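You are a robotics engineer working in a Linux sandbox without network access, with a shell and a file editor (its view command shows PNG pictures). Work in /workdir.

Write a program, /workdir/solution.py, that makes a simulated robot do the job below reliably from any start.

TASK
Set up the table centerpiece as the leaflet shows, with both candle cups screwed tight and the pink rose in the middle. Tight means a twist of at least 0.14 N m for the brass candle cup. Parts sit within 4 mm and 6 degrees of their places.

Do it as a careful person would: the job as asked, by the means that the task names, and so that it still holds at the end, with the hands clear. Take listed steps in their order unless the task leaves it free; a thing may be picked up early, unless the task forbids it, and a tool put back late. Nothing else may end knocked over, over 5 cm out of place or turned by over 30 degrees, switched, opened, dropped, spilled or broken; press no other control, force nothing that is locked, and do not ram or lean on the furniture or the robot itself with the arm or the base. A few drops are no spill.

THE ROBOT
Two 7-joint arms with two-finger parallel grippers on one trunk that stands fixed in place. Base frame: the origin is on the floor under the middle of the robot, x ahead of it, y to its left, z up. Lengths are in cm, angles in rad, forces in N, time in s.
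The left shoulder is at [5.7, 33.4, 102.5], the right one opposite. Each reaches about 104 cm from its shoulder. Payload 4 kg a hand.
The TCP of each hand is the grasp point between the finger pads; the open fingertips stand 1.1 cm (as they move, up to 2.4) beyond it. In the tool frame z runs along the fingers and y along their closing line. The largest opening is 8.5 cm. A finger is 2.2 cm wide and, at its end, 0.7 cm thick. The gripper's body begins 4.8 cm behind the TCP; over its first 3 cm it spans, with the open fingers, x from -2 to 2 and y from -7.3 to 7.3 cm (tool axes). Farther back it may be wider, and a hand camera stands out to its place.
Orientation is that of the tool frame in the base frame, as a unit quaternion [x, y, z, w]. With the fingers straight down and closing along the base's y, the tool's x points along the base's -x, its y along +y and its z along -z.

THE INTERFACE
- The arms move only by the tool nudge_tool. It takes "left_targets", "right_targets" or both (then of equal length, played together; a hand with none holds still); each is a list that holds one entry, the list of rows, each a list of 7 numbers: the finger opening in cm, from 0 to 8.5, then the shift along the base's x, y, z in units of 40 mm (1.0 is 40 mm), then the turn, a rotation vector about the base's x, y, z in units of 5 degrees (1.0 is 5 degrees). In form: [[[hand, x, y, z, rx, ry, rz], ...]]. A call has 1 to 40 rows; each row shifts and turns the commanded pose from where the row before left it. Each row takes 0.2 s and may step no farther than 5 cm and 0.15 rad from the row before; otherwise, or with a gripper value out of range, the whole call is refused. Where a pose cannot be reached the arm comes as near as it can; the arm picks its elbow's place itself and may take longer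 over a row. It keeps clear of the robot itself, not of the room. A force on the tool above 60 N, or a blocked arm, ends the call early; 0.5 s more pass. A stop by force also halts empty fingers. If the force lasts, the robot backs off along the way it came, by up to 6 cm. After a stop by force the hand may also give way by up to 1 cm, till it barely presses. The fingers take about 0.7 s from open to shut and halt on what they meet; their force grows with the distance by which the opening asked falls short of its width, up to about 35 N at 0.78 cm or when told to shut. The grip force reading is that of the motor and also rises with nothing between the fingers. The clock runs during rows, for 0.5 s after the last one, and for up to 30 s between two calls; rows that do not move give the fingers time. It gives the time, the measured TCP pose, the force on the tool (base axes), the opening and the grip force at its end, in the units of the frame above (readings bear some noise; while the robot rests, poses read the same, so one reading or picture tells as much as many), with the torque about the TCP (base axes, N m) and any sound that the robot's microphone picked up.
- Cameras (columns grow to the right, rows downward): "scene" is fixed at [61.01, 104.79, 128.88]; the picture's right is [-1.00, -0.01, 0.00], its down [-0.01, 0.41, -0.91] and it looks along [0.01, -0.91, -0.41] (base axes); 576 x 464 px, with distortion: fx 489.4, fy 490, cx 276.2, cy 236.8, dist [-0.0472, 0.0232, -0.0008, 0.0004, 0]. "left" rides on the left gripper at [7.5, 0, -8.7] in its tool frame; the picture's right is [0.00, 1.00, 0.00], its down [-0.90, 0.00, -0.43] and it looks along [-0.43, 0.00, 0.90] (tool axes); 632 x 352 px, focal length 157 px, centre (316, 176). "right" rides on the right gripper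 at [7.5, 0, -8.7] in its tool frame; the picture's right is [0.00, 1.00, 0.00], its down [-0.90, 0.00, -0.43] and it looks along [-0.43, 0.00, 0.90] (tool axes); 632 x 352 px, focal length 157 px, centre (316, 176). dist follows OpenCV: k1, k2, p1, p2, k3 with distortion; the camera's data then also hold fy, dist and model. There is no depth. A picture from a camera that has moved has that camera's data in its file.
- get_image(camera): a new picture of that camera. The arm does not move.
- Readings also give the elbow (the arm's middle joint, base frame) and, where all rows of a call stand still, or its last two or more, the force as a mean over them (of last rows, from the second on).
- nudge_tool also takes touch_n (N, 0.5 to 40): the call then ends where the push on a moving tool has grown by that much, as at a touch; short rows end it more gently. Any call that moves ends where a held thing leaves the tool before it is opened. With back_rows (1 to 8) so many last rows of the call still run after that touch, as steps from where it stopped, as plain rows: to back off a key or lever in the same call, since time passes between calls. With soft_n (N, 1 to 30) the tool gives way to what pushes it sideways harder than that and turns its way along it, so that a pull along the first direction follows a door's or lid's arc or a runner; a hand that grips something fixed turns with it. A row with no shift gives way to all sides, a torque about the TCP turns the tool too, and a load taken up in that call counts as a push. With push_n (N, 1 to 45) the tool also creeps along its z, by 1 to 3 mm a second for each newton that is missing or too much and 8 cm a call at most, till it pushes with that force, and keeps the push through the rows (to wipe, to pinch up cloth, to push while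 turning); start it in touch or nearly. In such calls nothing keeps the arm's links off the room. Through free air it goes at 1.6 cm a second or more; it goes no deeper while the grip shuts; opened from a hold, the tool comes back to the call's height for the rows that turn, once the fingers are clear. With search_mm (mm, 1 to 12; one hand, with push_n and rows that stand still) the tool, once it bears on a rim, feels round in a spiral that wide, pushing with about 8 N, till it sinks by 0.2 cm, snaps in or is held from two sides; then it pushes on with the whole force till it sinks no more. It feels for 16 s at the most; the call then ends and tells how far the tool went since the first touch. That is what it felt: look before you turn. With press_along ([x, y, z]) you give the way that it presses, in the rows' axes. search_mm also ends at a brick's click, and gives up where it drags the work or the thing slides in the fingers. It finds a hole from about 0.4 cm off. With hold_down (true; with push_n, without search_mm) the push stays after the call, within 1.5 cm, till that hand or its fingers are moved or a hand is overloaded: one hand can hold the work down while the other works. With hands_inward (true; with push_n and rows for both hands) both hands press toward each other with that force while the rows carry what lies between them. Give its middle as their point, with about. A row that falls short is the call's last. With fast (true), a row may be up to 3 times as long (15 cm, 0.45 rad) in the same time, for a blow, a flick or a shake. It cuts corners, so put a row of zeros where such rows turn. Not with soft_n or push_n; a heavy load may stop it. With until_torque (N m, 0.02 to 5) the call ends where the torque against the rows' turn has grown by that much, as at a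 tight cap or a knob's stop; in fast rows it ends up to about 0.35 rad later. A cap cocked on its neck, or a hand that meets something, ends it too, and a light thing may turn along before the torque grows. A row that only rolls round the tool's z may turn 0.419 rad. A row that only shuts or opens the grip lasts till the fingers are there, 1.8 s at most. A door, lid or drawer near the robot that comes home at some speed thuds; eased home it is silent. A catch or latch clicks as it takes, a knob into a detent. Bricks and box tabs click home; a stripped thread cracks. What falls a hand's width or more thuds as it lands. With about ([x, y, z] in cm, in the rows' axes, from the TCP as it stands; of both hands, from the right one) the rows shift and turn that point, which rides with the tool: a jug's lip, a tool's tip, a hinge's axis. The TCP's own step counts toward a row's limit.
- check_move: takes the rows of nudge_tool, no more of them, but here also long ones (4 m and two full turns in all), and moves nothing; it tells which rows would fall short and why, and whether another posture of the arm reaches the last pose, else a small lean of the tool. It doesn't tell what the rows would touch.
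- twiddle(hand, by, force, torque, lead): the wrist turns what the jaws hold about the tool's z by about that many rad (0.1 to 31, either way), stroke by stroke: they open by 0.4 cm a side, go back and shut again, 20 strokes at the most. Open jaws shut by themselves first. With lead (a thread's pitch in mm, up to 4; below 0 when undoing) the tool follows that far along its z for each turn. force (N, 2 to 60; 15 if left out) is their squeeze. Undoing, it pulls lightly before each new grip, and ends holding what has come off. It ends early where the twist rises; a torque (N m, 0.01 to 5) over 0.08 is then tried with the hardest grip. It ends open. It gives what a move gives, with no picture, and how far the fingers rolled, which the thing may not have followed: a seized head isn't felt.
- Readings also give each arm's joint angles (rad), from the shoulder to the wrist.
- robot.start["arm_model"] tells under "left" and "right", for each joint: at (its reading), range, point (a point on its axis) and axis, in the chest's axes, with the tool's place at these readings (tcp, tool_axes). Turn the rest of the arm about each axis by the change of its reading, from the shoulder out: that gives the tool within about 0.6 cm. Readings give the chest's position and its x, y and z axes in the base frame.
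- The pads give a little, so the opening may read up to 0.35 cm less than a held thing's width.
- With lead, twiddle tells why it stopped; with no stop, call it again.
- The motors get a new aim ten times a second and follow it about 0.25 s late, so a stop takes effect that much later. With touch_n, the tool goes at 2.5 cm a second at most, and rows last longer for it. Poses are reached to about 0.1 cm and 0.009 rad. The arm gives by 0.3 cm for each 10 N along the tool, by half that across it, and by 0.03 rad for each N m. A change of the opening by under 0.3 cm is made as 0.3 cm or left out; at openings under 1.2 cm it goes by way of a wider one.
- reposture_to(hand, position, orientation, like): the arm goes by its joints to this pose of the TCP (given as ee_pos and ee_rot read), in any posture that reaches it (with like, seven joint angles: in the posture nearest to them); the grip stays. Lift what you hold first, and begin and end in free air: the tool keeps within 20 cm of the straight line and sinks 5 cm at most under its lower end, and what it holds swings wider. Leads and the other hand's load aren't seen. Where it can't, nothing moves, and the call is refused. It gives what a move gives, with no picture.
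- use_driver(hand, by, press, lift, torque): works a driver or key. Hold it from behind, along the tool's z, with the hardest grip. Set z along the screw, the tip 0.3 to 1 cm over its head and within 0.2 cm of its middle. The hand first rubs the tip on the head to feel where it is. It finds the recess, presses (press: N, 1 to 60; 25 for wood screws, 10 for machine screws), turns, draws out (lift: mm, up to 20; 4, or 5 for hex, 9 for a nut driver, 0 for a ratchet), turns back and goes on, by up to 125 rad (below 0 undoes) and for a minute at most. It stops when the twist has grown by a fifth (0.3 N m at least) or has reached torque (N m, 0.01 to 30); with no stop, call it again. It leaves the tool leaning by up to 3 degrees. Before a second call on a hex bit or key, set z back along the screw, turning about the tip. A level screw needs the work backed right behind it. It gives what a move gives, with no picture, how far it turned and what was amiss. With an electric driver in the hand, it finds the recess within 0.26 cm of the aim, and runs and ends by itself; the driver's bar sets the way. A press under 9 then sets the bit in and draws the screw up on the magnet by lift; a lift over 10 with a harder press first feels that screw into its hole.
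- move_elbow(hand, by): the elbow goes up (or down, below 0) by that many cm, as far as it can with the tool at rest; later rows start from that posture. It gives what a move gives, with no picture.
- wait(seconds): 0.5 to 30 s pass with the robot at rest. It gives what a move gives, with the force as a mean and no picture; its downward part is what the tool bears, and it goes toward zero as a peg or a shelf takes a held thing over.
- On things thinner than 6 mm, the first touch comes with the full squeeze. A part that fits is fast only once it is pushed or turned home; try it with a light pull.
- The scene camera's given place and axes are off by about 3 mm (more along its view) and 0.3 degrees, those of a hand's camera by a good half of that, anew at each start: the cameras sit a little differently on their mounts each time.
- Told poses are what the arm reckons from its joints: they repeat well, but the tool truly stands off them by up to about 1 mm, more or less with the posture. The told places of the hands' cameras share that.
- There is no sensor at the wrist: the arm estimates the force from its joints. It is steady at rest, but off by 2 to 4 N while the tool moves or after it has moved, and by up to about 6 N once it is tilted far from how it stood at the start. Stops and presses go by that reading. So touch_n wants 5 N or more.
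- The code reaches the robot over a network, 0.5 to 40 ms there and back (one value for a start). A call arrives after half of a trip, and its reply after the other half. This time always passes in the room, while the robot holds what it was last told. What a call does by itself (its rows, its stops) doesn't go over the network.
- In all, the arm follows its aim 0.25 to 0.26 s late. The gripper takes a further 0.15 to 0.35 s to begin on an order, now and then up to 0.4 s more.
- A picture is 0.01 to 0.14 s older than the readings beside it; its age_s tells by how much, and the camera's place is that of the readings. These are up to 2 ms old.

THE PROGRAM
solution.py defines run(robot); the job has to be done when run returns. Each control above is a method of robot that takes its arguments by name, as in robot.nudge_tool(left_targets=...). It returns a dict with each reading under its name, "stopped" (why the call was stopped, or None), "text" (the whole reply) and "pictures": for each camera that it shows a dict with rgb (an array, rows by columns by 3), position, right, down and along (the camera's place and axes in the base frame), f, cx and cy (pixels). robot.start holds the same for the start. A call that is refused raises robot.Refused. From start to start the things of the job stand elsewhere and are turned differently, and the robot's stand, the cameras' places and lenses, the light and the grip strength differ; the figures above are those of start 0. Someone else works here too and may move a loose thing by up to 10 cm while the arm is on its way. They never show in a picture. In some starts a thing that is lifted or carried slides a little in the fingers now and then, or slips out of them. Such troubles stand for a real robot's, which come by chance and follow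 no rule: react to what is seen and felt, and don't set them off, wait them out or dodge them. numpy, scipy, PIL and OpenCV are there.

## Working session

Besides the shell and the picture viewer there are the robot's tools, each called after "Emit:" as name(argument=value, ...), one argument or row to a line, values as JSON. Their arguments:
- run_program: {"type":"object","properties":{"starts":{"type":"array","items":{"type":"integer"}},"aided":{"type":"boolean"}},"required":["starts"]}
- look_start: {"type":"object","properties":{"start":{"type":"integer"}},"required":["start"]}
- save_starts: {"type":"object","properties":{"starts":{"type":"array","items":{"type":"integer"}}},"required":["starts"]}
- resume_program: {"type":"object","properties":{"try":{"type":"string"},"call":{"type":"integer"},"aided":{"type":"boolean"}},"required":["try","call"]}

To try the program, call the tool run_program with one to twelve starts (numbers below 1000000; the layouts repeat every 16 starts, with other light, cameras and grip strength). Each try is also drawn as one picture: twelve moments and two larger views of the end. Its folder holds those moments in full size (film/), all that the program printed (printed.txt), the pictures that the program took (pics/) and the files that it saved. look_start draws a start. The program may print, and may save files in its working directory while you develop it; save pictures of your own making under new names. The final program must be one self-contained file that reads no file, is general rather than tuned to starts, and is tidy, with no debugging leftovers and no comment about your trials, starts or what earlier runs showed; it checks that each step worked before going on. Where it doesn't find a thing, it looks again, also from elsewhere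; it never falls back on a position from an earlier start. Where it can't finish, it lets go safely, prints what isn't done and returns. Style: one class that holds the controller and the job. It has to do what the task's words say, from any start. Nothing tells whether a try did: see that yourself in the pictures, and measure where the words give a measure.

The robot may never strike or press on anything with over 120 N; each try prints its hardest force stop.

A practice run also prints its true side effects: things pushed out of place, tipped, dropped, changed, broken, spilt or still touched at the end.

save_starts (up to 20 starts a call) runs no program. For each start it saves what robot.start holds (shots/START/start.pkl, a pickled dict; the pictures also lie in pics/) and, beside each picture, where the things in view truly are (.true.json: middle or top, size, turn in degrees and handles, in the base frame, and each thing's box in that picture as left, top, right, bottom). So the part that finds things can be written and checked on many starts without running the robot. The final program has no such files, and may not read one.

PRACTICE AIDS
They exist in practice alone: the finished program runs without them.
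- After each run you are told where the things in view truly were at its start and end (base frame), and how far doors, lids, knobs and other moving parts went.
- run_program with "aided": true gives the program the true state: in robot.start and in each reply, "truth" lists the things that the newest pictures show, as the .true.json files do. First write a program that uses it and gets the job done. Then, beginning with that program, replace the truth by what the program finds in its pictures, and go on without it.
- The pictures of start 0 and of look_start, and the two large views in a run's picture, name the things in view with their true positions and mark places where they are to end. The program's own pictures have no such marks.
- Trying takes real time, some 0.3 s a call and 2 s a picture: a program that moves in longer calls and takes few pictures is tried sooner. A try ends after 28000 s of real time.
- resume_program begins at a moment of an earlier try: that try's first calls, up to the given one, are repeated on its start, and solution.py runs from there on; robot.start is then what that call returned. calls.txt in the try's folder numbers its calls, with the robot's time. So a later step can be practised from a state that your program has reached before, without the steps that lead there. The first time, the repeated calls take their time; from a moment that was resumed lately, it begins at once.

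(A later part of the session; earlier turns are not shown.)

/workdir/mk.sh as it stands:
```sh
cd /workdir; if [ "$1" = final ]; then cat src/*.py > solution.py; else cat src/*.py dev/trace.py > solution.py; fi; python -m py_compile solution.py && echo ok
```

Emit:
run_program(
  starts=[200,201,202,203,204,205,206,207,208,209,210,211],
)

```text
start 200: the program ran to its end; ended at 907 s after 547 calls; force stops 0; side effects: none; picture: runs/059_start200/film.png
truly, at the start (base frame, cm): centerpiece base middle [63.0, 3.1, 76.2], turned -136.0 degrees; glass tube vase middle [82.2, 2.5, 78.4], turned -30.0 degrees; white silk rose middle [37.6, -6.5, 83.4], turned -142.0 degrees; glass tube vase middle [79.6, 7.9, 78.4], turned -167.0 degrees; pink silk rose middle [62.3, -14.4, 75.2], turned -51.0 degrees; glass tube vase middle [70.1, 21.1, 78.4], turned 161.0 degrees; white silk rose middle [41.9, -12.0, 83.4], turned -62.0 degrees; red taper candle middle [97.8, 17.6, 82.7], turned -123.0 degrees; red taper candle middle [50.7, -23.0, 82.7], turned -142.0 degrees; brass candle cup middle [43.1, 6.8, 75.8], turned 39.0 degrees; brass candle cup middle [62.4, 16.5, 75.8], turned -134.0 degrees; rose holder middle [44.2, -14.8, 75.8], turned -142.0 degrees
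truly, at the end (base frame, cm): centerpiece base middle [63.0, 3.1, 76.2], turned -135.0 degrees; glass tube vase middle [68.1, 7.9, 79.6], turned -9.0 degrees; white silk rose middle [68.3, 7.5, 84.6], turned -96.0 degrees; glass tube vase middle [63.0, 3.1, 79.6], turned -170.0 degrees; pink silk rose middle [62.7, 3.5, 84.6], turned 89.0 degrees; glass tube vase middle [58.1, -1.8, 79.6], turned 146.0 degrees; white silk rose middle [58.6, -2.0, 84.6], turned 17.0 degrees; red taper candle middle [52.0, -7.8, 86.6], turned 173.0 degrees; red taper candle middle [74.0, 13.9, 86.6], turned -61.0 degrees; brass candle cup middle [52.0, -7.8, 79.5], turned 44.0 degrees; brass candle cup middle [74.1, 13.9, 79.5], turned -90.0 degrees; rose holder middle [44.3, -14.7, 75.8], turned -142.0 degrees
The centerpiece is set up.

start 201: the program ran to its end; ended at 1053 s after 638 calls; force stops 0; side effects: none; picture: runs/059_start201/film.png
truly, at the start (base frame, cm): centerpiece base middle [71.4, 12.0, 76.2], turned -135.0 degrees; glass tube vase middle [65.3, 35.3, 78.4], turned 118.0 degrees; white silk rose middle [42.0, 0.0, 83.4], turned -132.0 degrees; glass tube vase middle [59.7, 23.5, 78.4], turned 79.0 degrees; pink silk rose middle [70.2, -3.1, 75.2], turned -21.0 degrees; glass tube vase middle [69.6, 37.0, 78.4], turned -55.0 degrees; white silk rose middle [63.1, -5.7, 77.1], turned 22.0 degrees; red taper candle middle [107.5, 20.2, 82.7], turned -125.0 degrees; red taper candle middle [57.7, -14.1, 82.7], turned -132.0 degrees; brass candle cup middle [71.0, 25.1, 75.8], turned 69.0 degrees; brass candle cup middle [52.3, 10.7, 75.8], turned 49.0 degrees; rose holder middle [49.9, -7.1, 75.8], turned -132.0 degrees
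truly, at the end (base frame, cm): centerpiece base middle [71.4, 12.0, 76.2], turned -135.0 degrees; glass tube vase middle [71.4, 12.1, 79.6], turned 102.0 degrees; white silk rose middle [76.9, 17.0, 84.6], turned -14.0 degrees; glass tube vase middle [66.5, 7.1, 79.6], turned 64.0 degrees; pink silk rose middle [71.9, 12.2, 84.6], turned 109.0 degrees; glass tube vase middle [76.4, 16.9, 79.6], turned -82.0 degrees; white silk rose middle [66.9, 7.5, 84.6], turned -108.0 degrees; red taper candle middle [82.4, 23.0, 86.6], turned -127.0 degrees; red taper candle middle [60.4, 1.0, 86.6], turned -123.0 degrees; brass candle cup middle [60.5, 1.1, 79.5], turned 61.0 degrees; brass candle cup middle [82.4, 23.0, 79.5], turned 132.0 degrees; rose holder middle [49.9, -7.1, 75.8], turned -132.0 degrees
The centerpiece is set up.

start 202: the program ran to its end; ended at 1725 s after 1055 calls; force stops 0; side effects: none; picture: runs/059_start202/film.png
truly, at the start (base frame, cm): centerpiece base middle [64.3, 12.0, 76.2], turned -135.0 degrees; glass tube vase middle [74.3, 49.4, 78.4], turned 178.0 degrees; white silk rose middle [29.5, 1.0, 74.8], turned 137.0 degrees; glass tube vase middle [83.7, 12.4, 78.4], turned -154.0 degrees; pink silk rose middle [60.9, -8.5, 75.2], turned -5.0 degrees; glass tube vase middle [96.9, 31.0, 78.4], turned 165.0 degrees; white silk rose middle [47.6, -1.2, 82.8], turned 103.0 degrees; red taper candle middle [90.5, 24.7, 82.7], turned -135.0 degrees; red taper candle middle [51.6, -14.1, 82.7], turned -135.0 degrees; brass candle cup middle [64.4, 39.5, 75.8], turned 135.0 degrees; brass candle cup middle [40.1, 12.9, 75.8], turned -159.0 degrees; rose holder middle [44.2, -6.7, 75.8], turned -135.0 degrees
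truly, at the end (base frame, cm): centerpiece base middle [64.4, 12.1, 76.2], turned -135.0 degrees; glass tube vase middle [59.5, 7.1, 79.6], turned 140.0 degrees; white silk rose middle [68.7, 17.2, 84.6], turned 85.0 degrees; glass tube vase middle [64.4, 12.1, 79.6], turned -158.0 degrees; pink silk rose middle [64.7, 11.7, 84.6], turned 43.0 degrees; glass tube vase middle [69.3, 17.1, 79.6], turned 173.0 degrees; white silk rose middle [59.8, 6.7, 84.6], turned 111.0 degrees; red taper candle middle [53.5, 1.1, 86.6], turned -174.0 degrees; red taper candle middle [75.3, 23.2, 86.6], turned -89.0 degrees; brass candle cup middle [53.5, 1.1, 79.5], turned 49.0 degrees; brass candle cup middle [75.3, 23.1, 79.5], turned 102.0 degrees; rose holder middle [44.2, -6.7, 75.8], turned -135.0 degrees
Setback: no rose can be brought to its place.
Setback: no rose is in sight.
Setback: no rose can be brought to its place.
Setback: no rose can be brought to its place.
Setback: no rose can be brought to its place.
Setback: no rose can be brought to its place.
Setback: no rose can be brought to its place.
Setback: no rose can be brought to its place.
Not done, counted from the middle of the base: the rose at +7.0 cm.

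start 203: the program ran to its end; ended at 1096 s after 647 calls; force stops 0; side effects: none; picture: runs/059_start203/film.png
truly, at the start (base frame, cm): centerpiece base middle [65.6, 7.4, 76.2], turned -135.0 degrees; glass tube vase middle [72.4, 29.8, 78.4], turned -71.0 degrees; white silk rose middle [28.7, 8.5, 75.2], turned 133.0 degrees; glass tube vase middle [60.2, 32.9, 78.4], turned -22.0 degrees; pink silk rose middle [70.2, -1.3, 75.2], turned -54.0 degrees; glass tube vase middle [53.4, 29.3, 78.4], turned 117.0 degrees; white silk rose middle [42.8, -4.8, 83.4], turned -54.0 degrees; red taper candle middle [90.2, 21.9, 82.7], turned -135.0 degrees; red taper candle middle [52.7, -14.6, 82.7], turned -135.0 degrees; brass candle cup middle [94.2, 37.9, 75.8], turned -66.0 degrees; brass candle cup middle [46.9, 10.0, 75.8], turned 62.0 degrees; rose holder middle [45.2, -7.2, 75.8], turned -135.0 degrees
truly, at the end (base frame, cm): centerpiece base middle [65.6, 7.5, 76.2], turned -135.0 degrees; glass tube vase middle [65.6, 7.5, 79.6], turned -97.0 degrees; white silk rose middle [61.2, 2.5, 84.6], turned 56.0 degrees; glass tube vase middle [60.6, 2.5, 79.6], turned -57.0 degrees; pink silk rose middle [66.0, 7.1, 84.6], turned 86.0 degrees; glass tube vase middle [70.5, 12.5, 79.6], turned 102.0 degrees; white silk rose middle [71.0, 12.2, 84.6], turned -22.0 degrees; red taper candle middle [54.7, -3.5, 86.6], turned -174.0 degrees; red taper candle middle [76.5, 18.5, 86.6], turned -42.0 degrees; brass candle cup middle [76.5, 18.4, 79.5], turned -34.0 degrees; brass candle cup middle [54.7, -3.5, 79.5], turned 60.0 degrees; rose holder middle [45.3, -7.2, 75.8], turned -135.0 degrees
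Setback: the fingers have lost their place on the cup.
The centerpiece is set up.

start 204: the program ran to its end; ended at 1033 s after 628 calls; force stops 0; side effects: none; picture: runs/059_start204/film.png
truly, at the start (base frame, cm): centerpiece base middle [64.3, 4.9, 76.2], turned -135.0 degrees; glass tube vase middle [86.1, 7.6, 78.4], turned -30.0 degrees; white silk rose middle [36.6, -6.3, 83.4], turned -135.0 degrees; glass tube vase middle [62.6, 22.8, 78.4], turned -35.0 degrees; pink silk rose middle [45.8, -26.5, 74.6], turned 78.0 degrees; glass tube vase middle [70.2, -1.2, 78.4], turned -152.0 degrees; white silk rose middle [41.6, -11.3, 83.4], turned -55.0 degrees; red taper candle middle [90.5, 17.7, 82.7], turned -135.0 degrees; red taper candle middle [51.6, -21.2, 82.7], turned -135.0 degrees; brass candle cup middle [47.4, 17.2, 75.8], turned -98.0 degrees; brass candle cup middle [43.6, 7.7, 75.8], turned 33.0 degrees; rose holder middle [44.2, -13.8, 75.8], turned -135.0 degrees
truly, at the end (base frame, cm): centerpiece base middle [64.4, 4.9, 76.2], turned -135.0 degrees; glass tube vase middle [69.4, 9.9, 79.6], turned -33.0 degrees; white silk rose middle [59.6, -0.4, 84.6], turned -75.0 degrees; glass tube vase middle [64.4, 4.9, 79.6], turned -50.0 degrees; pink silk rose middle [64.9, 5.1, 84.6], turned 89.0 degrees; glass tube vase middle [59.4, 0.1, 79.6], turned -144.0 degrees; white silk rose middle [69.6, 9.4, 84.6], turned 16.0 degrees; red taper candle middle [53.3, -6.0, 86.6], turned -125.0 degrees; red taper candle middle [75.3, 15.8, 86.6], turned -66.0 degrees; brass candle cup middle [53.3, -6.0, 79.5], turned -99.0 degrees; brass candle cup middle [75.4, 15.8, 79.5], turned 116.0 degrees; rose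 holder middle [44.2, -13.8, 75.8], turned -135.0 degrees
Setback: the fingers did not close on the cup.
The centerpiece is set up.

start 205: the program ran to its end; ended at 909 s after 548 calls; force stops 0; side effects: none; picture: runs/059_start205/film.png
truly, at the start (base frame, cm): centerpiece base middle [66.2, 10.1, 76.2], turned -132.0 degrees; glass tube vase middle [97.4, 23.2, 78.4], turned 130.0 degrees; white silk rose middle [32.4, 1.8, 75.1], turned 149.0 degrees; glass tube vase middle [73.9, 32.2, 78.4], turned -10.0 degrees; pink silk rose middle [52.6, -21.7, 74.9], turned 102.0 degrees; glass tube vase middle [74.5, 1.7, 78.4], turned -136.0 degrees; white silk rose middle [43.5, -3.8, 83.4], turned -55.0 degrees; red taper candle middle [91.5, 31.6, 82.7], turned -127.0 degrees; red taper candle middle [53.6, -13.6, 82.7], turned -134.0 degrees; brass candle cup middle [58.9, 22.0, 75.8], turned 3.0 degrees; brass candle cup middle [45.4, 15.7, 75.8], turned -70.0 degrees; rose holder middle [46.1, -6.3, 75.8], turned -134.0 degrees
truly, at the end (base frame, cm): centerpiece base middle [66.2, 10.1, 76.2], turned -132.0 degrees; glass tube vase middle [70.8, 15.3, 79.6], turned 118.0 degrees; white silk rose middle [71.3, 15.3, 84.6], turned 72.0 degrees; glass tube vase middle [61.5, 4.8, 79.6], turned -33.0 degrees; pink silk rose middle [66.2, 10.6, 84.6], turned 154.0 degrees; glass tube vase middle [66.1, 10.1, 79.6], turned -135.0 degrees; white silk rose middle [62.0, 4.6, 84.6], turned 174.0 degrees; red taper candle middle [55.9, -1.4, 86.6], turned 161.0 degrees; red taper candle middle [76.5, 21.7, 86.6], turned -63.0 degrees; brass candle cup middle [76.5, 21.6, 79.5], turned 63.0 degrees; brass candle cup middle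 [55.8, -1.5, 79.5], turned -69.0 degrees; rose holder middle [46.2, -6.4, 75.8], turned -135.0 degrees
The centerpiece is set up.

start 206: the program ran to its end; ended at 1001 s after 619 calls; force stops 0; side effects: none; picture: runs/059_start206/film.png
truly, at the start (base frame, cm): centerpiece base middle [67.9, 8.5, 76.2], turned -135.0 degrees; glass tube vase middle [68.7, 31.3, 78.4], turned 37.0 degrees; white silk rose middle [39.0, 6.1, 75.2], turned -80.0 degrees; glass tube vase middle [86.6, 23.4, 78.4], turned 87.0 degrees; pink silk rose middle [60.8, -9.9, 75.2], turned 64.0 degrees; glass tube vase middle [85.9, 7.4, 78.4], turned -155.0 degrees; white silk rose middle [46.2, -9.4, 83.4], turned -60.0 degrees; red taper candle middle [97.2, 17.6, 82.7], turned -143.0 degrees; red taper candle middle [55.3, -20.1, 82.7], turned -140.0 degrees; brass candle cup middle [72.9, 41.8, 75.8], turned -137.0 degrees; brass candle cup middle [55.0, 17.7, 75.8], turned 25.0 degrees; rose holder middle [48.5, -12.1, 75.8], turned -140.0 degrees
truly, at the end (base frame, cm): centerpiece base middle [67.9, 8.5, 76.2], turned -135.0 degrees; glass tube vase middle [62.9, 3.5, 79.6], turned 10.0 degrees; white silk rose middle [63.4, 3.3, 84.6], turned 56.0 degrees; glass tube vase middle [67.9, 8.4, 79.6], turned 73.0 degrees; pink silk rose middle [68.1, 8.0, 84.6], turned 23.0 degrees; glass tube vase middle [72.7, 13.4, 79.6], turned -159.0 degrees; white silk rose middle [73.2, 13.2, 84.6], turned -3.0 degrees; red taper candle middle [56.9, -2.6, 86.6], turned 178.0 degrees; red taper candle middle [78.7, 19.4, 86.6], turned -59.0 degrees; brass candle cup middle [56.9, -2.5, 79.5], turned 160.0 degrees; brass candle cup middle [78.8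, 19.4, 79.5], turned 71.0 degrees; rose holder middle [48.5, -12.1, 75.8], turned -140.0 degrees
The centerpiece is set up.

start 207: the program ran to its end; ended at 934 s after 566 calls; force stops 0; side effects: none; picture: runs/059_start207/film.png
truly, at the start (base frame, cm): centerpiece base middle [67.9, 8.5, 76.2], turned -135.0 degrees; glass tube vase middle [84.1, 43.0, 78.4], turned 122.0 degrees; white silk rose middle [32.6, -8.4, 74.0], turned -177.0 degrees; glass tube vase middle [79.8, 10.3, 78.4], turned -11.0 degrees; pink silk rose middle [50.1, -12.8, 83.4], turned -95.0 degrees; glass tube vase middle [59.8, 22.5, 78.4], turned -153.0 degrees; white silk rose middle [45.1, -7.8, 83.4], turned -55.0 degrees; red taper candle middle [94.0, 21.2, 82.7], turned -135.0 degrees; red taper candle middle [55.2, -17.7, 82.7], turned -135.0 degrees; brass candle cup middle [63.7, 16.1, 75.8], turned 129.0 degrees; brass candle cup middle [40.0, 9.0, 75.8], turned -85.0 degrees; rose holder middle [47.7, -10.3, 75.8], turned -135.0 degrees
truly, at the end (base frame, cm): centerpiece base middle [67.8, 8.3, 76.2], turned -135.0 degrees; glass tube vase middle [67.8, 8.3, 79.6], turned 82.0 degrees; white silk rose middle [73.3, 13.4, 84.6], turned 115.0 degrees; glass tube vase middle [72.7, 13.3, 79.6], turned -14.0 degrees; pink silk rose middle [68.1, 7.9, 84.6], turned -73.0 degrees; glass tube vase middle [62.9, 3.3, 79.6], turned -169.0 degrees; white silk rose middle [63.1, 2.8, 84.6], turned -22.0 degrees; red taper candle middle [56.9, -2.8, 86.6], turned -126.0 degrees; red taper candle middle [78.7, 19.4, 86.6], turned -157.0 degrees; brass candle cup middle [78.7, 19.4, 79.5], turned -174.0 degrees; brass candle cup middle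 [56.9, -2.7, 79.5], turned -53.0 degrees; rose holder middle [47.7, -10.2, 75.8], turned -135.0 degrees
The centerpiece is set up.

start 208: the program ran to its end; ended at 926 s after 554 calls; force stops 0; side effects: none; picture: runs/059_start208/film.png
truly, at the start (base frame, cm): centerpiece base middle [69.8, 19.5, 76.2], turned -136.0 degrees; glass tube vase middle [78.2, 41.9, 78.4], turned -158.0 degrees; white silk rose middle [39.0, 12.1, 75.2], turned 118.0 degrees; glass tube vase middle [88.4, 17.8, 78.4], turned -162.0 degrees; pink silk rose middle [66.5, -6.1, 75.2], turned -159.0 degrees; glass tube vase middle [91.6, 48.4, 78.4], turned 101.0 degrees; white silk rose middle [48.7, 1.1, 83.4], turned -57.0 degrees; red taper candle middle [97.6, 31.8, 82.7], turned -135.0 degrees; red taper candle middle [58.4, -9.1, 82.7], turned -137.0 degrees; brass candle cup middle [66.5, 33.9, 75.8], turned 83.0 degrees; brass candle cup middle [57.6, 21.6, 75.8], turned -134.0 degrees; rose holder middle [51.2, -1.5, 75.8], turned -137.0 degrees
truly, at the end (base frame, cm): centerpiece base middle [69.8, 19.6, 76.2], turned -136.0 degrees; glass tube vase middle [64.7, 14.8, 79.6], turned 174.0 degrees; white silk rose middle [65.2, 14.6, 84.6], turned 71.0 degrees; glass tube vase middle [69.7, 19.6, 79.6], turned -166.0 degrees; pink silk rose middle [70.1, 19.1, 84.6], turned 22.0 degrees; glass tube vase middle [74.8, 24.5, 79.6], turned 61.0 degrees; white silk rose middle [75.3, 24.6, 84.6], turned -122.0 degrees; red taper candle middle [58.6, 9.0, 86.6], turned 172.0 degrees; red taper candle middle [80.9, 30.3, 86.6], turned -45.0 degrees; brass candle cup middle [81.0, 30.3, 79.5], turned 137.0 degrees; brass candle cup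 middle [58.5, 9.0, 79.5], turned -163.0 degrees; rose holder middle [51.3, -1.5, 75.8], turned -137.0 degrees
The centerpiece is set up.

start 209: the program ran to its end; ended at 1023 s after 603 calls; force stops 0; side effects: none; picture: runs/059_start209/film.png
truly, at the start (base frame, cm): centerpiece base middle [67.3, 8.5, 76.2], turned -135.0 degrees; glass tube vase middle [67.2, 31.7, 78.4], turned -79.0 degrees; white silk rose middle [39.7, 6.3, 75.2], turned -66.0 degrees; glass tube vase middle [101.8, 25.2, 78.4], turned 49.0 degrees; pink silk rose middle [69.6, -6.2, 75.8], turned -21.0 degrees; glass tube vase middle [79.7, 6.9, 78.4], turned 57.0 degrees; white silk rose middle [48.1, -11.8, 83.4], turned -60.0 degrees; red taper candle middle [96.7, 18.2, 82.7], turned -137.0 degrees; red taper candle middle [57.1, -22.6, 82.7], turned -140.0 degrees; brass candle cup middle [72.5, -5.7, 75.8], turned 46.0 degrees; brass candle cup middle [60.6, 15.6, 75.8], turned -152.0 degrees; rose holder middle [50.4, -14.5, 75.8], turned -140.0 degrees
truly, at the end (base frame, cm): centerpiece base middle [67.4, 8.5, 76.2], turned -135.0 degrees; glass tube vase middle [62.4, 3.6, 79.6], turned -105.0 degrees; white silk rose middle [62.2, 3.1, 84.6], turned 42.0 degrees; glass tube vase middle [72.3, 13.4, 79.6], turned 22.0 degrees; pink silk rose middle [67.8, 8.1, 84.6], turned 80.0 degrees; glass tube vase middle [67.4, 8.5, 79.6], turned 67.0 degrees; white silk rose middle [72.7, 13.1, 84.6], turned -17.0 degrees; red taper candle middle [56.4, -2.5, 86.6], turned -177.0 degrees; red taper candle middle [78.3, 19.4, 86.6], turned -60.0 degrees; brass candle cup middle [78.4, 19.5, 79.5], turned 117.0 degrees; brass candle cup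 middle [56.4, -2.4, 79.5], turned 171.0 degrees; rose holder middle [50.5, -14.5, 75.8], turned -141.0 degrees
Setback: the rose is no longer where it was.
The centerpiece is set up.

start 210: the program ran to its end; ended at 1039 s after 622 calls; force stops 0; side effects: none; picture: runs/059_start210/film.png
truly, at the start (base frame, cm): centerpiece base middle [65.4, 21.2, 76.2], turned -132.0 degrees; glass tube vase middle [94.8, 46.4, 78.4], turned -92.0 degrees; white silk rose middle [40.2, 21.2, 75.0], turned 55.0 degrees; glass tube vase middle [60.1, 42.7, 78.4], turned -85.0 degrees; pink silk rose middle [44.0, -2.0, 75.2], turned -129.0 degrees; glass tube vase middle [68.8, 47.4, 78.4], turned -121.0 degrees; white silk rose middle [60.5, 5.5, 77.1], turned 79.0 degrees; red taper candle middle [92.6, 32.0, 82.7], turned -139.0 degrees; red taper candle middle [55.2, -3.5, 82.7], turned -135.0 degrees; brass candle cup middle [79.0, 20.0, 75.8], turned 74.0 degrees; brass candle cup middle [65.2, 38.6, 75.8], turned -157.0 degrees; rose holder middle [47.7, 3.9, 75.8], turned -135.0 degrees
truly, at the end (base frame, cm): centerpiece base middle [65.4, 21.2, 76.2], turned -131.0 degrees; glass tube vase middle [70.0, 26.6, 79.6], turned -127.0 degrees; white silk rose middle [70.4, 26.9, 84.6], turned 135.0 degrees; glass tube vase middle [65.4, 21.2, 79.6], turned -108.0 degrees; pink silk rose middle [65.9, 21.1, 84.6], turned 101.0 degrees; glass tube vase middle [60.8, 16.0, 79.6], turned -157.0 degrees; white silk rose middle [61.1, 15.6, 84.6], turned -60.0 degrees; red taper candle middle [55.3, 9.6, 86.6], turned -174.0 degrees; red taper candle middle [75.6, 32.9, 86.6], turned -74.0 degrees; brass candle cup middle [55.2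, 9.6, 79.5], turned 75.0 degrees; brass candle cup middle [75.6, 32.9, 79.5], turned -178.0 degrees
The centerpiece is set up.

start 211: the program ran to its end; ended at 1815 s after 1084 calls; force stops 0; side effects: none; picture: runs/059_start211/film.png
truly, at the start (base frame, cm): centerpiece base middle [65.7, 12.0, 76.2], turned -137.0 degrees; glass tube vase middle [72.6, 45.0, 78.4], turned 6.0 degrees; white silk rose middle [45.3, 4.2, 75.2], turned 13.0 degrees; glass tube vase middle [85.7, 41.0, 78.4], turned -75.0 degrees; pink silk rose middle [53.0, -20.9, 75.2], turned -117.0 degrees; glass tube vase middle [72.6, 33.8, 78.4], turned -113.0 degrees; white silk rose middle [64.5, -12.7, 75.2], turned 119.0 degrees; red taper candle middle [91.2, 22.3, 82.7], turned -135.0 degrees; red taper candle middle [51.6, -14.1, 82.7], turned -135.0 degrees; brass candle cup middle [77.8, 9.5, 75.8], turned 116.0 degrees; brass candle cup middle [48.3, 12.4, 75.8], turned -155.0 degrees; rose holder middle [44.2, -6.7, 75.8], turned -135.0 degrees
truly, at the end (base frame, cm): centerpiece base middle [65.7, 12.0, 76.2], turned -137.0 degrees; glass tube vase middle [65.7, 12.0, 79.6], turned -21.0 degrees; white silk rose middle [71.0, 16.3, 84.6], turned -54.0 degrees; glass tube vase middle [70.9, 16.8, 79.6], turned -90.0 degrees; pink silk rose middle [66.2, 12.3, 84.6], turned 19.0 degrees; glass tube vase middle [60.7, 7.2, 79.6], turned -139.0 degrees; white silk rose middle [64.2, -15.4, 75.2], turned 135.0 degrees; red taper candle middle [54.4, 1.5, 86.6], turned -152.0 degrees; red taper candle middle [77.1, 22.6, 86.6], turned -92.0 degrees; brass candle cup middle [77.1, 22.5, 79.5], turned 172.0 degrees; brass candle cup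 middle [54.4, 1.4, 79.5], turned -123.0 degrees; rose holder middle [44.2, -6.7, 75.8], turned -135.0 degrees
Setback: the rose slipped out of the fingers.
Setback: the rose slipped out of the fingers.
Setback: no rose can be brought to its place.
Setback: no rose can be brought to its place.
Setback: no rose can be brought to its place.
Setback: no rose can be brought to its place.
Setback: no rose can be brought to its place.
Setback: no rose can be brought to its place.
Setback: no rose can be brought to its place.
Setback: no rose can be brought to its place.
Not done, counted from the middle of the base: the rose at -7.0 cm.
```

View /workdir/runs/059_start211/film.png

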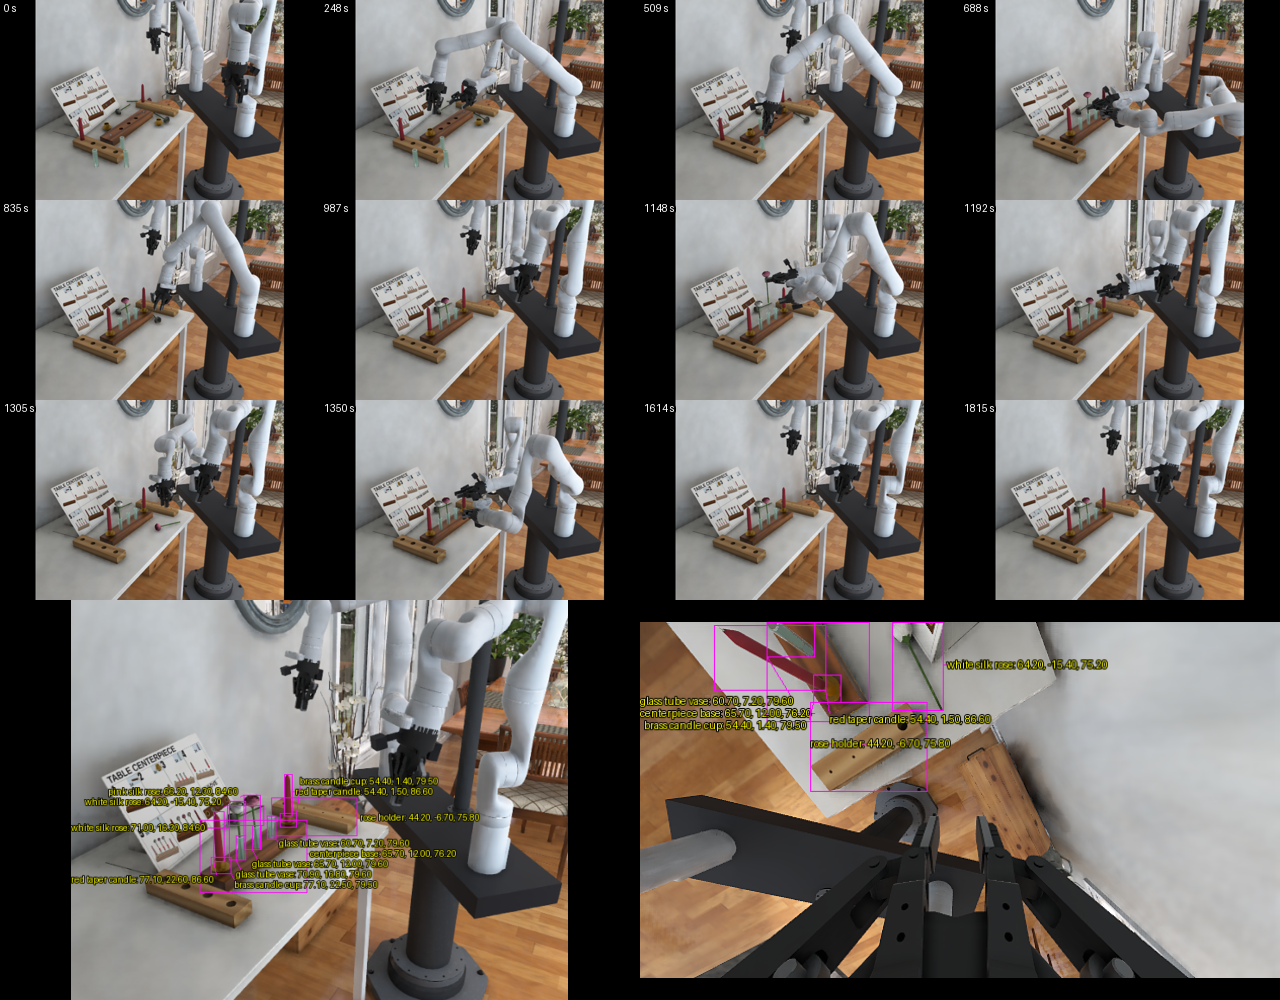

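View /workdir/runs/059_start202/film.png

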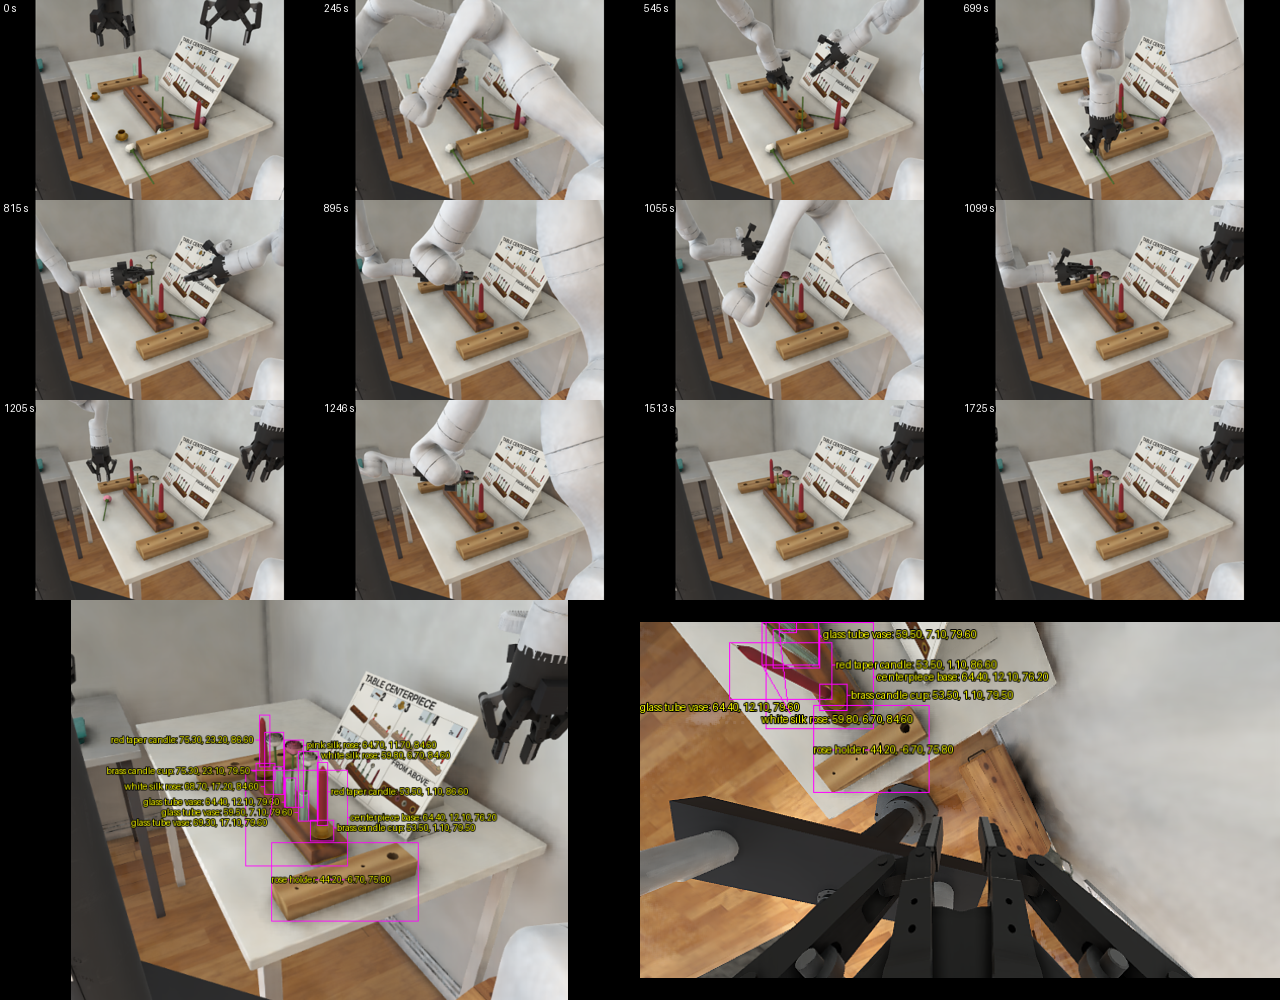

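```bash
cd /workdir && sh mk.sh
```

```text
ok
```

Emit:
run_program(
  starts=[202,211,203,204],
  aided=true,
)

```text
start 202: the program ran to its end; ended at 1028 s after 632 calls; force stops 0; side effects: none; picture: runs/060_start202/film.png
truly, at the start (base frame, cm): centerpiece base middle [64.3, 12.0, 76.2], turned -135.0 degrees; glass tube vase middle [74.3, 49.4, 78.4], turned 178.0 degrees; white silk rose middle [29.5, 1.0, 74.8], turned 137.0 degrees; glass tube vase middle [83.7, 12.4, 78.4], turned -154.0 degrees; pink silk rose middle [60.9, -8.5, 75.2], turned -5.0 degrees; glass tube vase middle [96.9, 31.0, 78.4], turned 165.0 degrees; white silk rose middle [47.6, -1.2, 82.8], turned 103.0 degrees; red taper candle middle [90.5, 24.7, 82.7], turned -135.0 degrees; red taper candle middle [51.6, -14.1, 82.7], turned -135.0 degrees; brass candle cup middle [64.4, 39.5, 75.8], turned 135.0 degrees; brass candle cup middle [40.1, 12.9, 75.8], turned -159.0 degrees; rose holder middle [44.2, -6.7, 75.8], turned -135.0 degrees
truly, at the end (base frame, cm): centerpiece base middle [64.4, 12.0, 76.2], turned -135.0 degrees; glass tube vase middle [59.5, 7.0, 79.6], turned 139.0 degrees; white silk rose middle [68.9, 16.5, 84.6], turned 87.0 degrees; glass tube vase middle [64.4, 12.0, 79.6], turned -158.0 degrees; pink silk rose middle [64.7, 11.6, 84.6], turned 60.0 degrees; glass tube vase middle [69.3, 16.9, 79.6], turned 174.0 degrees; white silk rose middle [59.7, 6.5, 84.6], turned 100.0 degrees; red taper candle middle [53.5, 1.0, 86.6], turned 174.0 degrees; red taper candle middle [75.3, 22.9, 86.6], turned -90.0 degrees; brass candle cup middle [53.5, 1.0, 79.5], turned 48.0 degrees; brass candle cup middle [75.3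, 23.0, 79.5], turned 102.0 degrees; rose holder middle [44.2, -6.7, 75.8], turned -135.0 degrees
The centerpiece is set up.
t=1028 calls=632

start 211: the program ran to its end; ended at 1164 s after 700 calls; force stops 0; side effects: none; picture: runs/060_start211/film.png
truly, at the start (base frame, cm): centerpiece base middle [65.7, 12.0, 76.2], turned -137.0 degrees; glass tube vase middle [72.6, 45.0, 78.4], turned 6.0 degrees; white silk rose middle [45.3, 4.2, 75.2], turned 13.0 degrees; glass tube vase middle [85.7, 41.0, 78.4], turned -75.0 degrees; pink silk rose middle [53.0, -20.9, 75.2], turned -117.0 degrees; glass tube vase middle [72.6, 33.8, 78.4], turned -113.0 degrees; white silk rose middle [64.5, -12.7, 75.2], turned 119.0 degrees; red taper candle middle [91.2, 22.3, 82.7], turned -135.0 degrees; red taper candle middle [51.6, -14.1, 82.7], turned -135.0 degrees; brass candle cup middle [77.8, 9.5, 75.8], turned 116.0 degrees; brass candle cup middle [48.3, 12.4, 75.8], turned -155.0 degrees; rose holder middle [44.2, -6.7, 75.8], turned -135.0 degrees
truly, at the end (base frame, cm): centerpiece base middle [65.7, 12.0, 76.2], turned -137.0 degrees; glass tube vase middle [65.7, 12.0, 79.6], turned -17.0 degrees; white silk rose middle [71.2, 16.4, 84.6], turned -170.0 degrees; glass tube vase middle [70.9, 16.8, 79.6], turned -90.0 degrees; pink silk rose middle [66.0, 11.6, 84.6], turned 72.0 degrees; glass tube vase middle [60.6, 7.2, 79.6], turned -141.0 degrees; white silk rose middle [61.1, 7.2, 84.6], turned 8.0 degrees; red taper candle middle [54.5, 1.3, 86.6], turned -164.0 degrees; red taper candle middle [77.1, 22.6, 86.6], turned -91.0 degrees; brass candle cup middle [77.0, 22.6, 79.5], turned 172.0 degrees; brass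 candle cup middle [54.4, 1.4, 79.5], turned -124.0 degrees; rose holder middle [44.2, -6.7, 75.8], turned -135.0 degrees
Setback: the tube slipped out of the fingers.
The centerpiece is set up.
t=1164 calls=700

start 203: the program ran to its end; ended at 1148 s after 675 calls; force stops 0; side effects: none; picture: runs/060_start203/film.png
truly, at the start (base frame, cm): centerpiece base middle [65.6, 7.4, 76.2], turned -135.0 degrees; glass tube vase middle [72.4, 29.8, 78.4], turned -71.0 degrees; white silk rose middle [28.7, 8.5, 75.2], turned 133.0 degrees; glass tube vase middle [60.2, 32.9, 78.4], turned -22.0 degrees; pink silk rose middle [70.2, -1.3, 75.2], turned -54.0 degrees; glass tube vase middle [53.4, 29.3, 78.4], turned 117.0 degrees; white silk rose middle [42.8, -4.8, 83.4], turned -54.0 degrees; red taper candle middle [90.2, 21.9, 82.7], turned -135.0 degrees; red taper candle middle [52.7, -14.6, 82.7], turned -135.0 degrees; brass candle cup middle [94.2, 37.9, 75.8], turned -66.0 degrees; brass candle cup middle [46.9, 10.0, 75.8], turned 62.0 degrees; rose holder middle [45.2, -7.2, 75.8], turned -135.0 degrees
truly, at the end (base frame, cm): centerpiece base middle [65.8, 7.5, 76.2], turned -135.0 degrees; glass tube vase middle [65.8, 7.6, 79.6], turned -98.0 degrees; white silk rose middle [61.4, 2.5, 84.6], turned 55.0 degrees; glass tube vase middle [60.9, 2.6, 79.6], turned -50.0 degrees; pink silk rose middle [66.3, 7.4, 84.6], turned 82.0 degrees; glass tube vase middle [70.7, 12.5, 79.6], turned 102.0 degrees; white silk rose middle [71.1, 12.2, 84.6], turned -7.0 degrees; red taper candle middle [54.9, -3.4, 86.6], turned -162.0 degrees; red taper candle middle [76.7, 18.6, 86.6], turned -57.0 degrees; brass candle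 cup middle [76.7, 18.5, 79.5], turned -34.0 degrees; brass candle cup middle [54.9, -3.5, 79.5], turned -61.0 degrees; rose holder middle [45.3, -7.2, 75.8], turned -135.0 degrees
Setback: the fingers have lost their place on the cup.
The centerpiece is set up.
t=1148 calls=675

start 204: the program ran to its end; ended at 903 s after 540 calls; force stops 0; side effects: none; picture: runs/060_start204/film.png
truly, at the start (base frame, cm): centerpiece base middle [64.3, 4.9, 76.2], turned -135.0 degrees; glass tube vase middle [86.1, 7.6, 78.4], turned -30.0 degrees; white silk rose middle [36.6, -6.3, 83.4], turned -135.0 degrees; glass tube vase middle [62.6, 22.8, 78.4], turned -35.0 degrees; pink silk rose middle [45.8, -26.5, 74.6], turned 78.0 degrees; glass tube vase middle [70.2, -1.2, 78.4], turned -152.0 degrees; white silk rose middle [41.6, -11.3, 83.4], turned -55.0 degrees; red taper candle middle [90.5, 17.7, 82.7], turned -135.0 degrees; red taper candle middle [51.6, -21.2, 82.7], turned -135.0 degrees; brass candle cup middle [47.4, 17.2, 75.8], turned -98.0 degrees; brass candle cup middle [43.6, 7.7, 75.8], turned 33.0 degrees; rose holder middle [44.2, -13.8, 75.8], turned -135.0 degrees
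truly, at the end (base frame, cm): centerpiece base middle [64.3, 5.0, 76.2], turned -135.0 degrees; glass tube vase middle [69.2, 9.9, 79.6], turned -33.0 degrees; white silk rose middle [59.7, -0.3, 84.6], turned -77.0 degrees; glass tube vase middle [64.3, 5.0, 79.6], turned -50.0 degrees; pink silk rose middle [64.9, 5.0, 84.6], turned 84.0 degrees; glass tube vase middle [59.3, 0.1, 79.6], turned -143.0 degrees; white silk rose middle [69.5, 9.5, 84.6], turned 17.0 degrees; red taper candle middle [53.3, -6.0, 86.6], turned -173.0 degrees; red taper candle middle [75.2, 16.0, 86.6], turned -65.0 degrees; brass candle cup middle [53.3, -6.0, 79.5], turned -100.0 degrees; brass candle cup middle [75.2, 16.0, 79.5], turned 90.0 degrees; rose holder middle [44.2, -13.7, 75.8], turned -135.0 degrees
The centerpiece is set up.
t=903 calls=540
```

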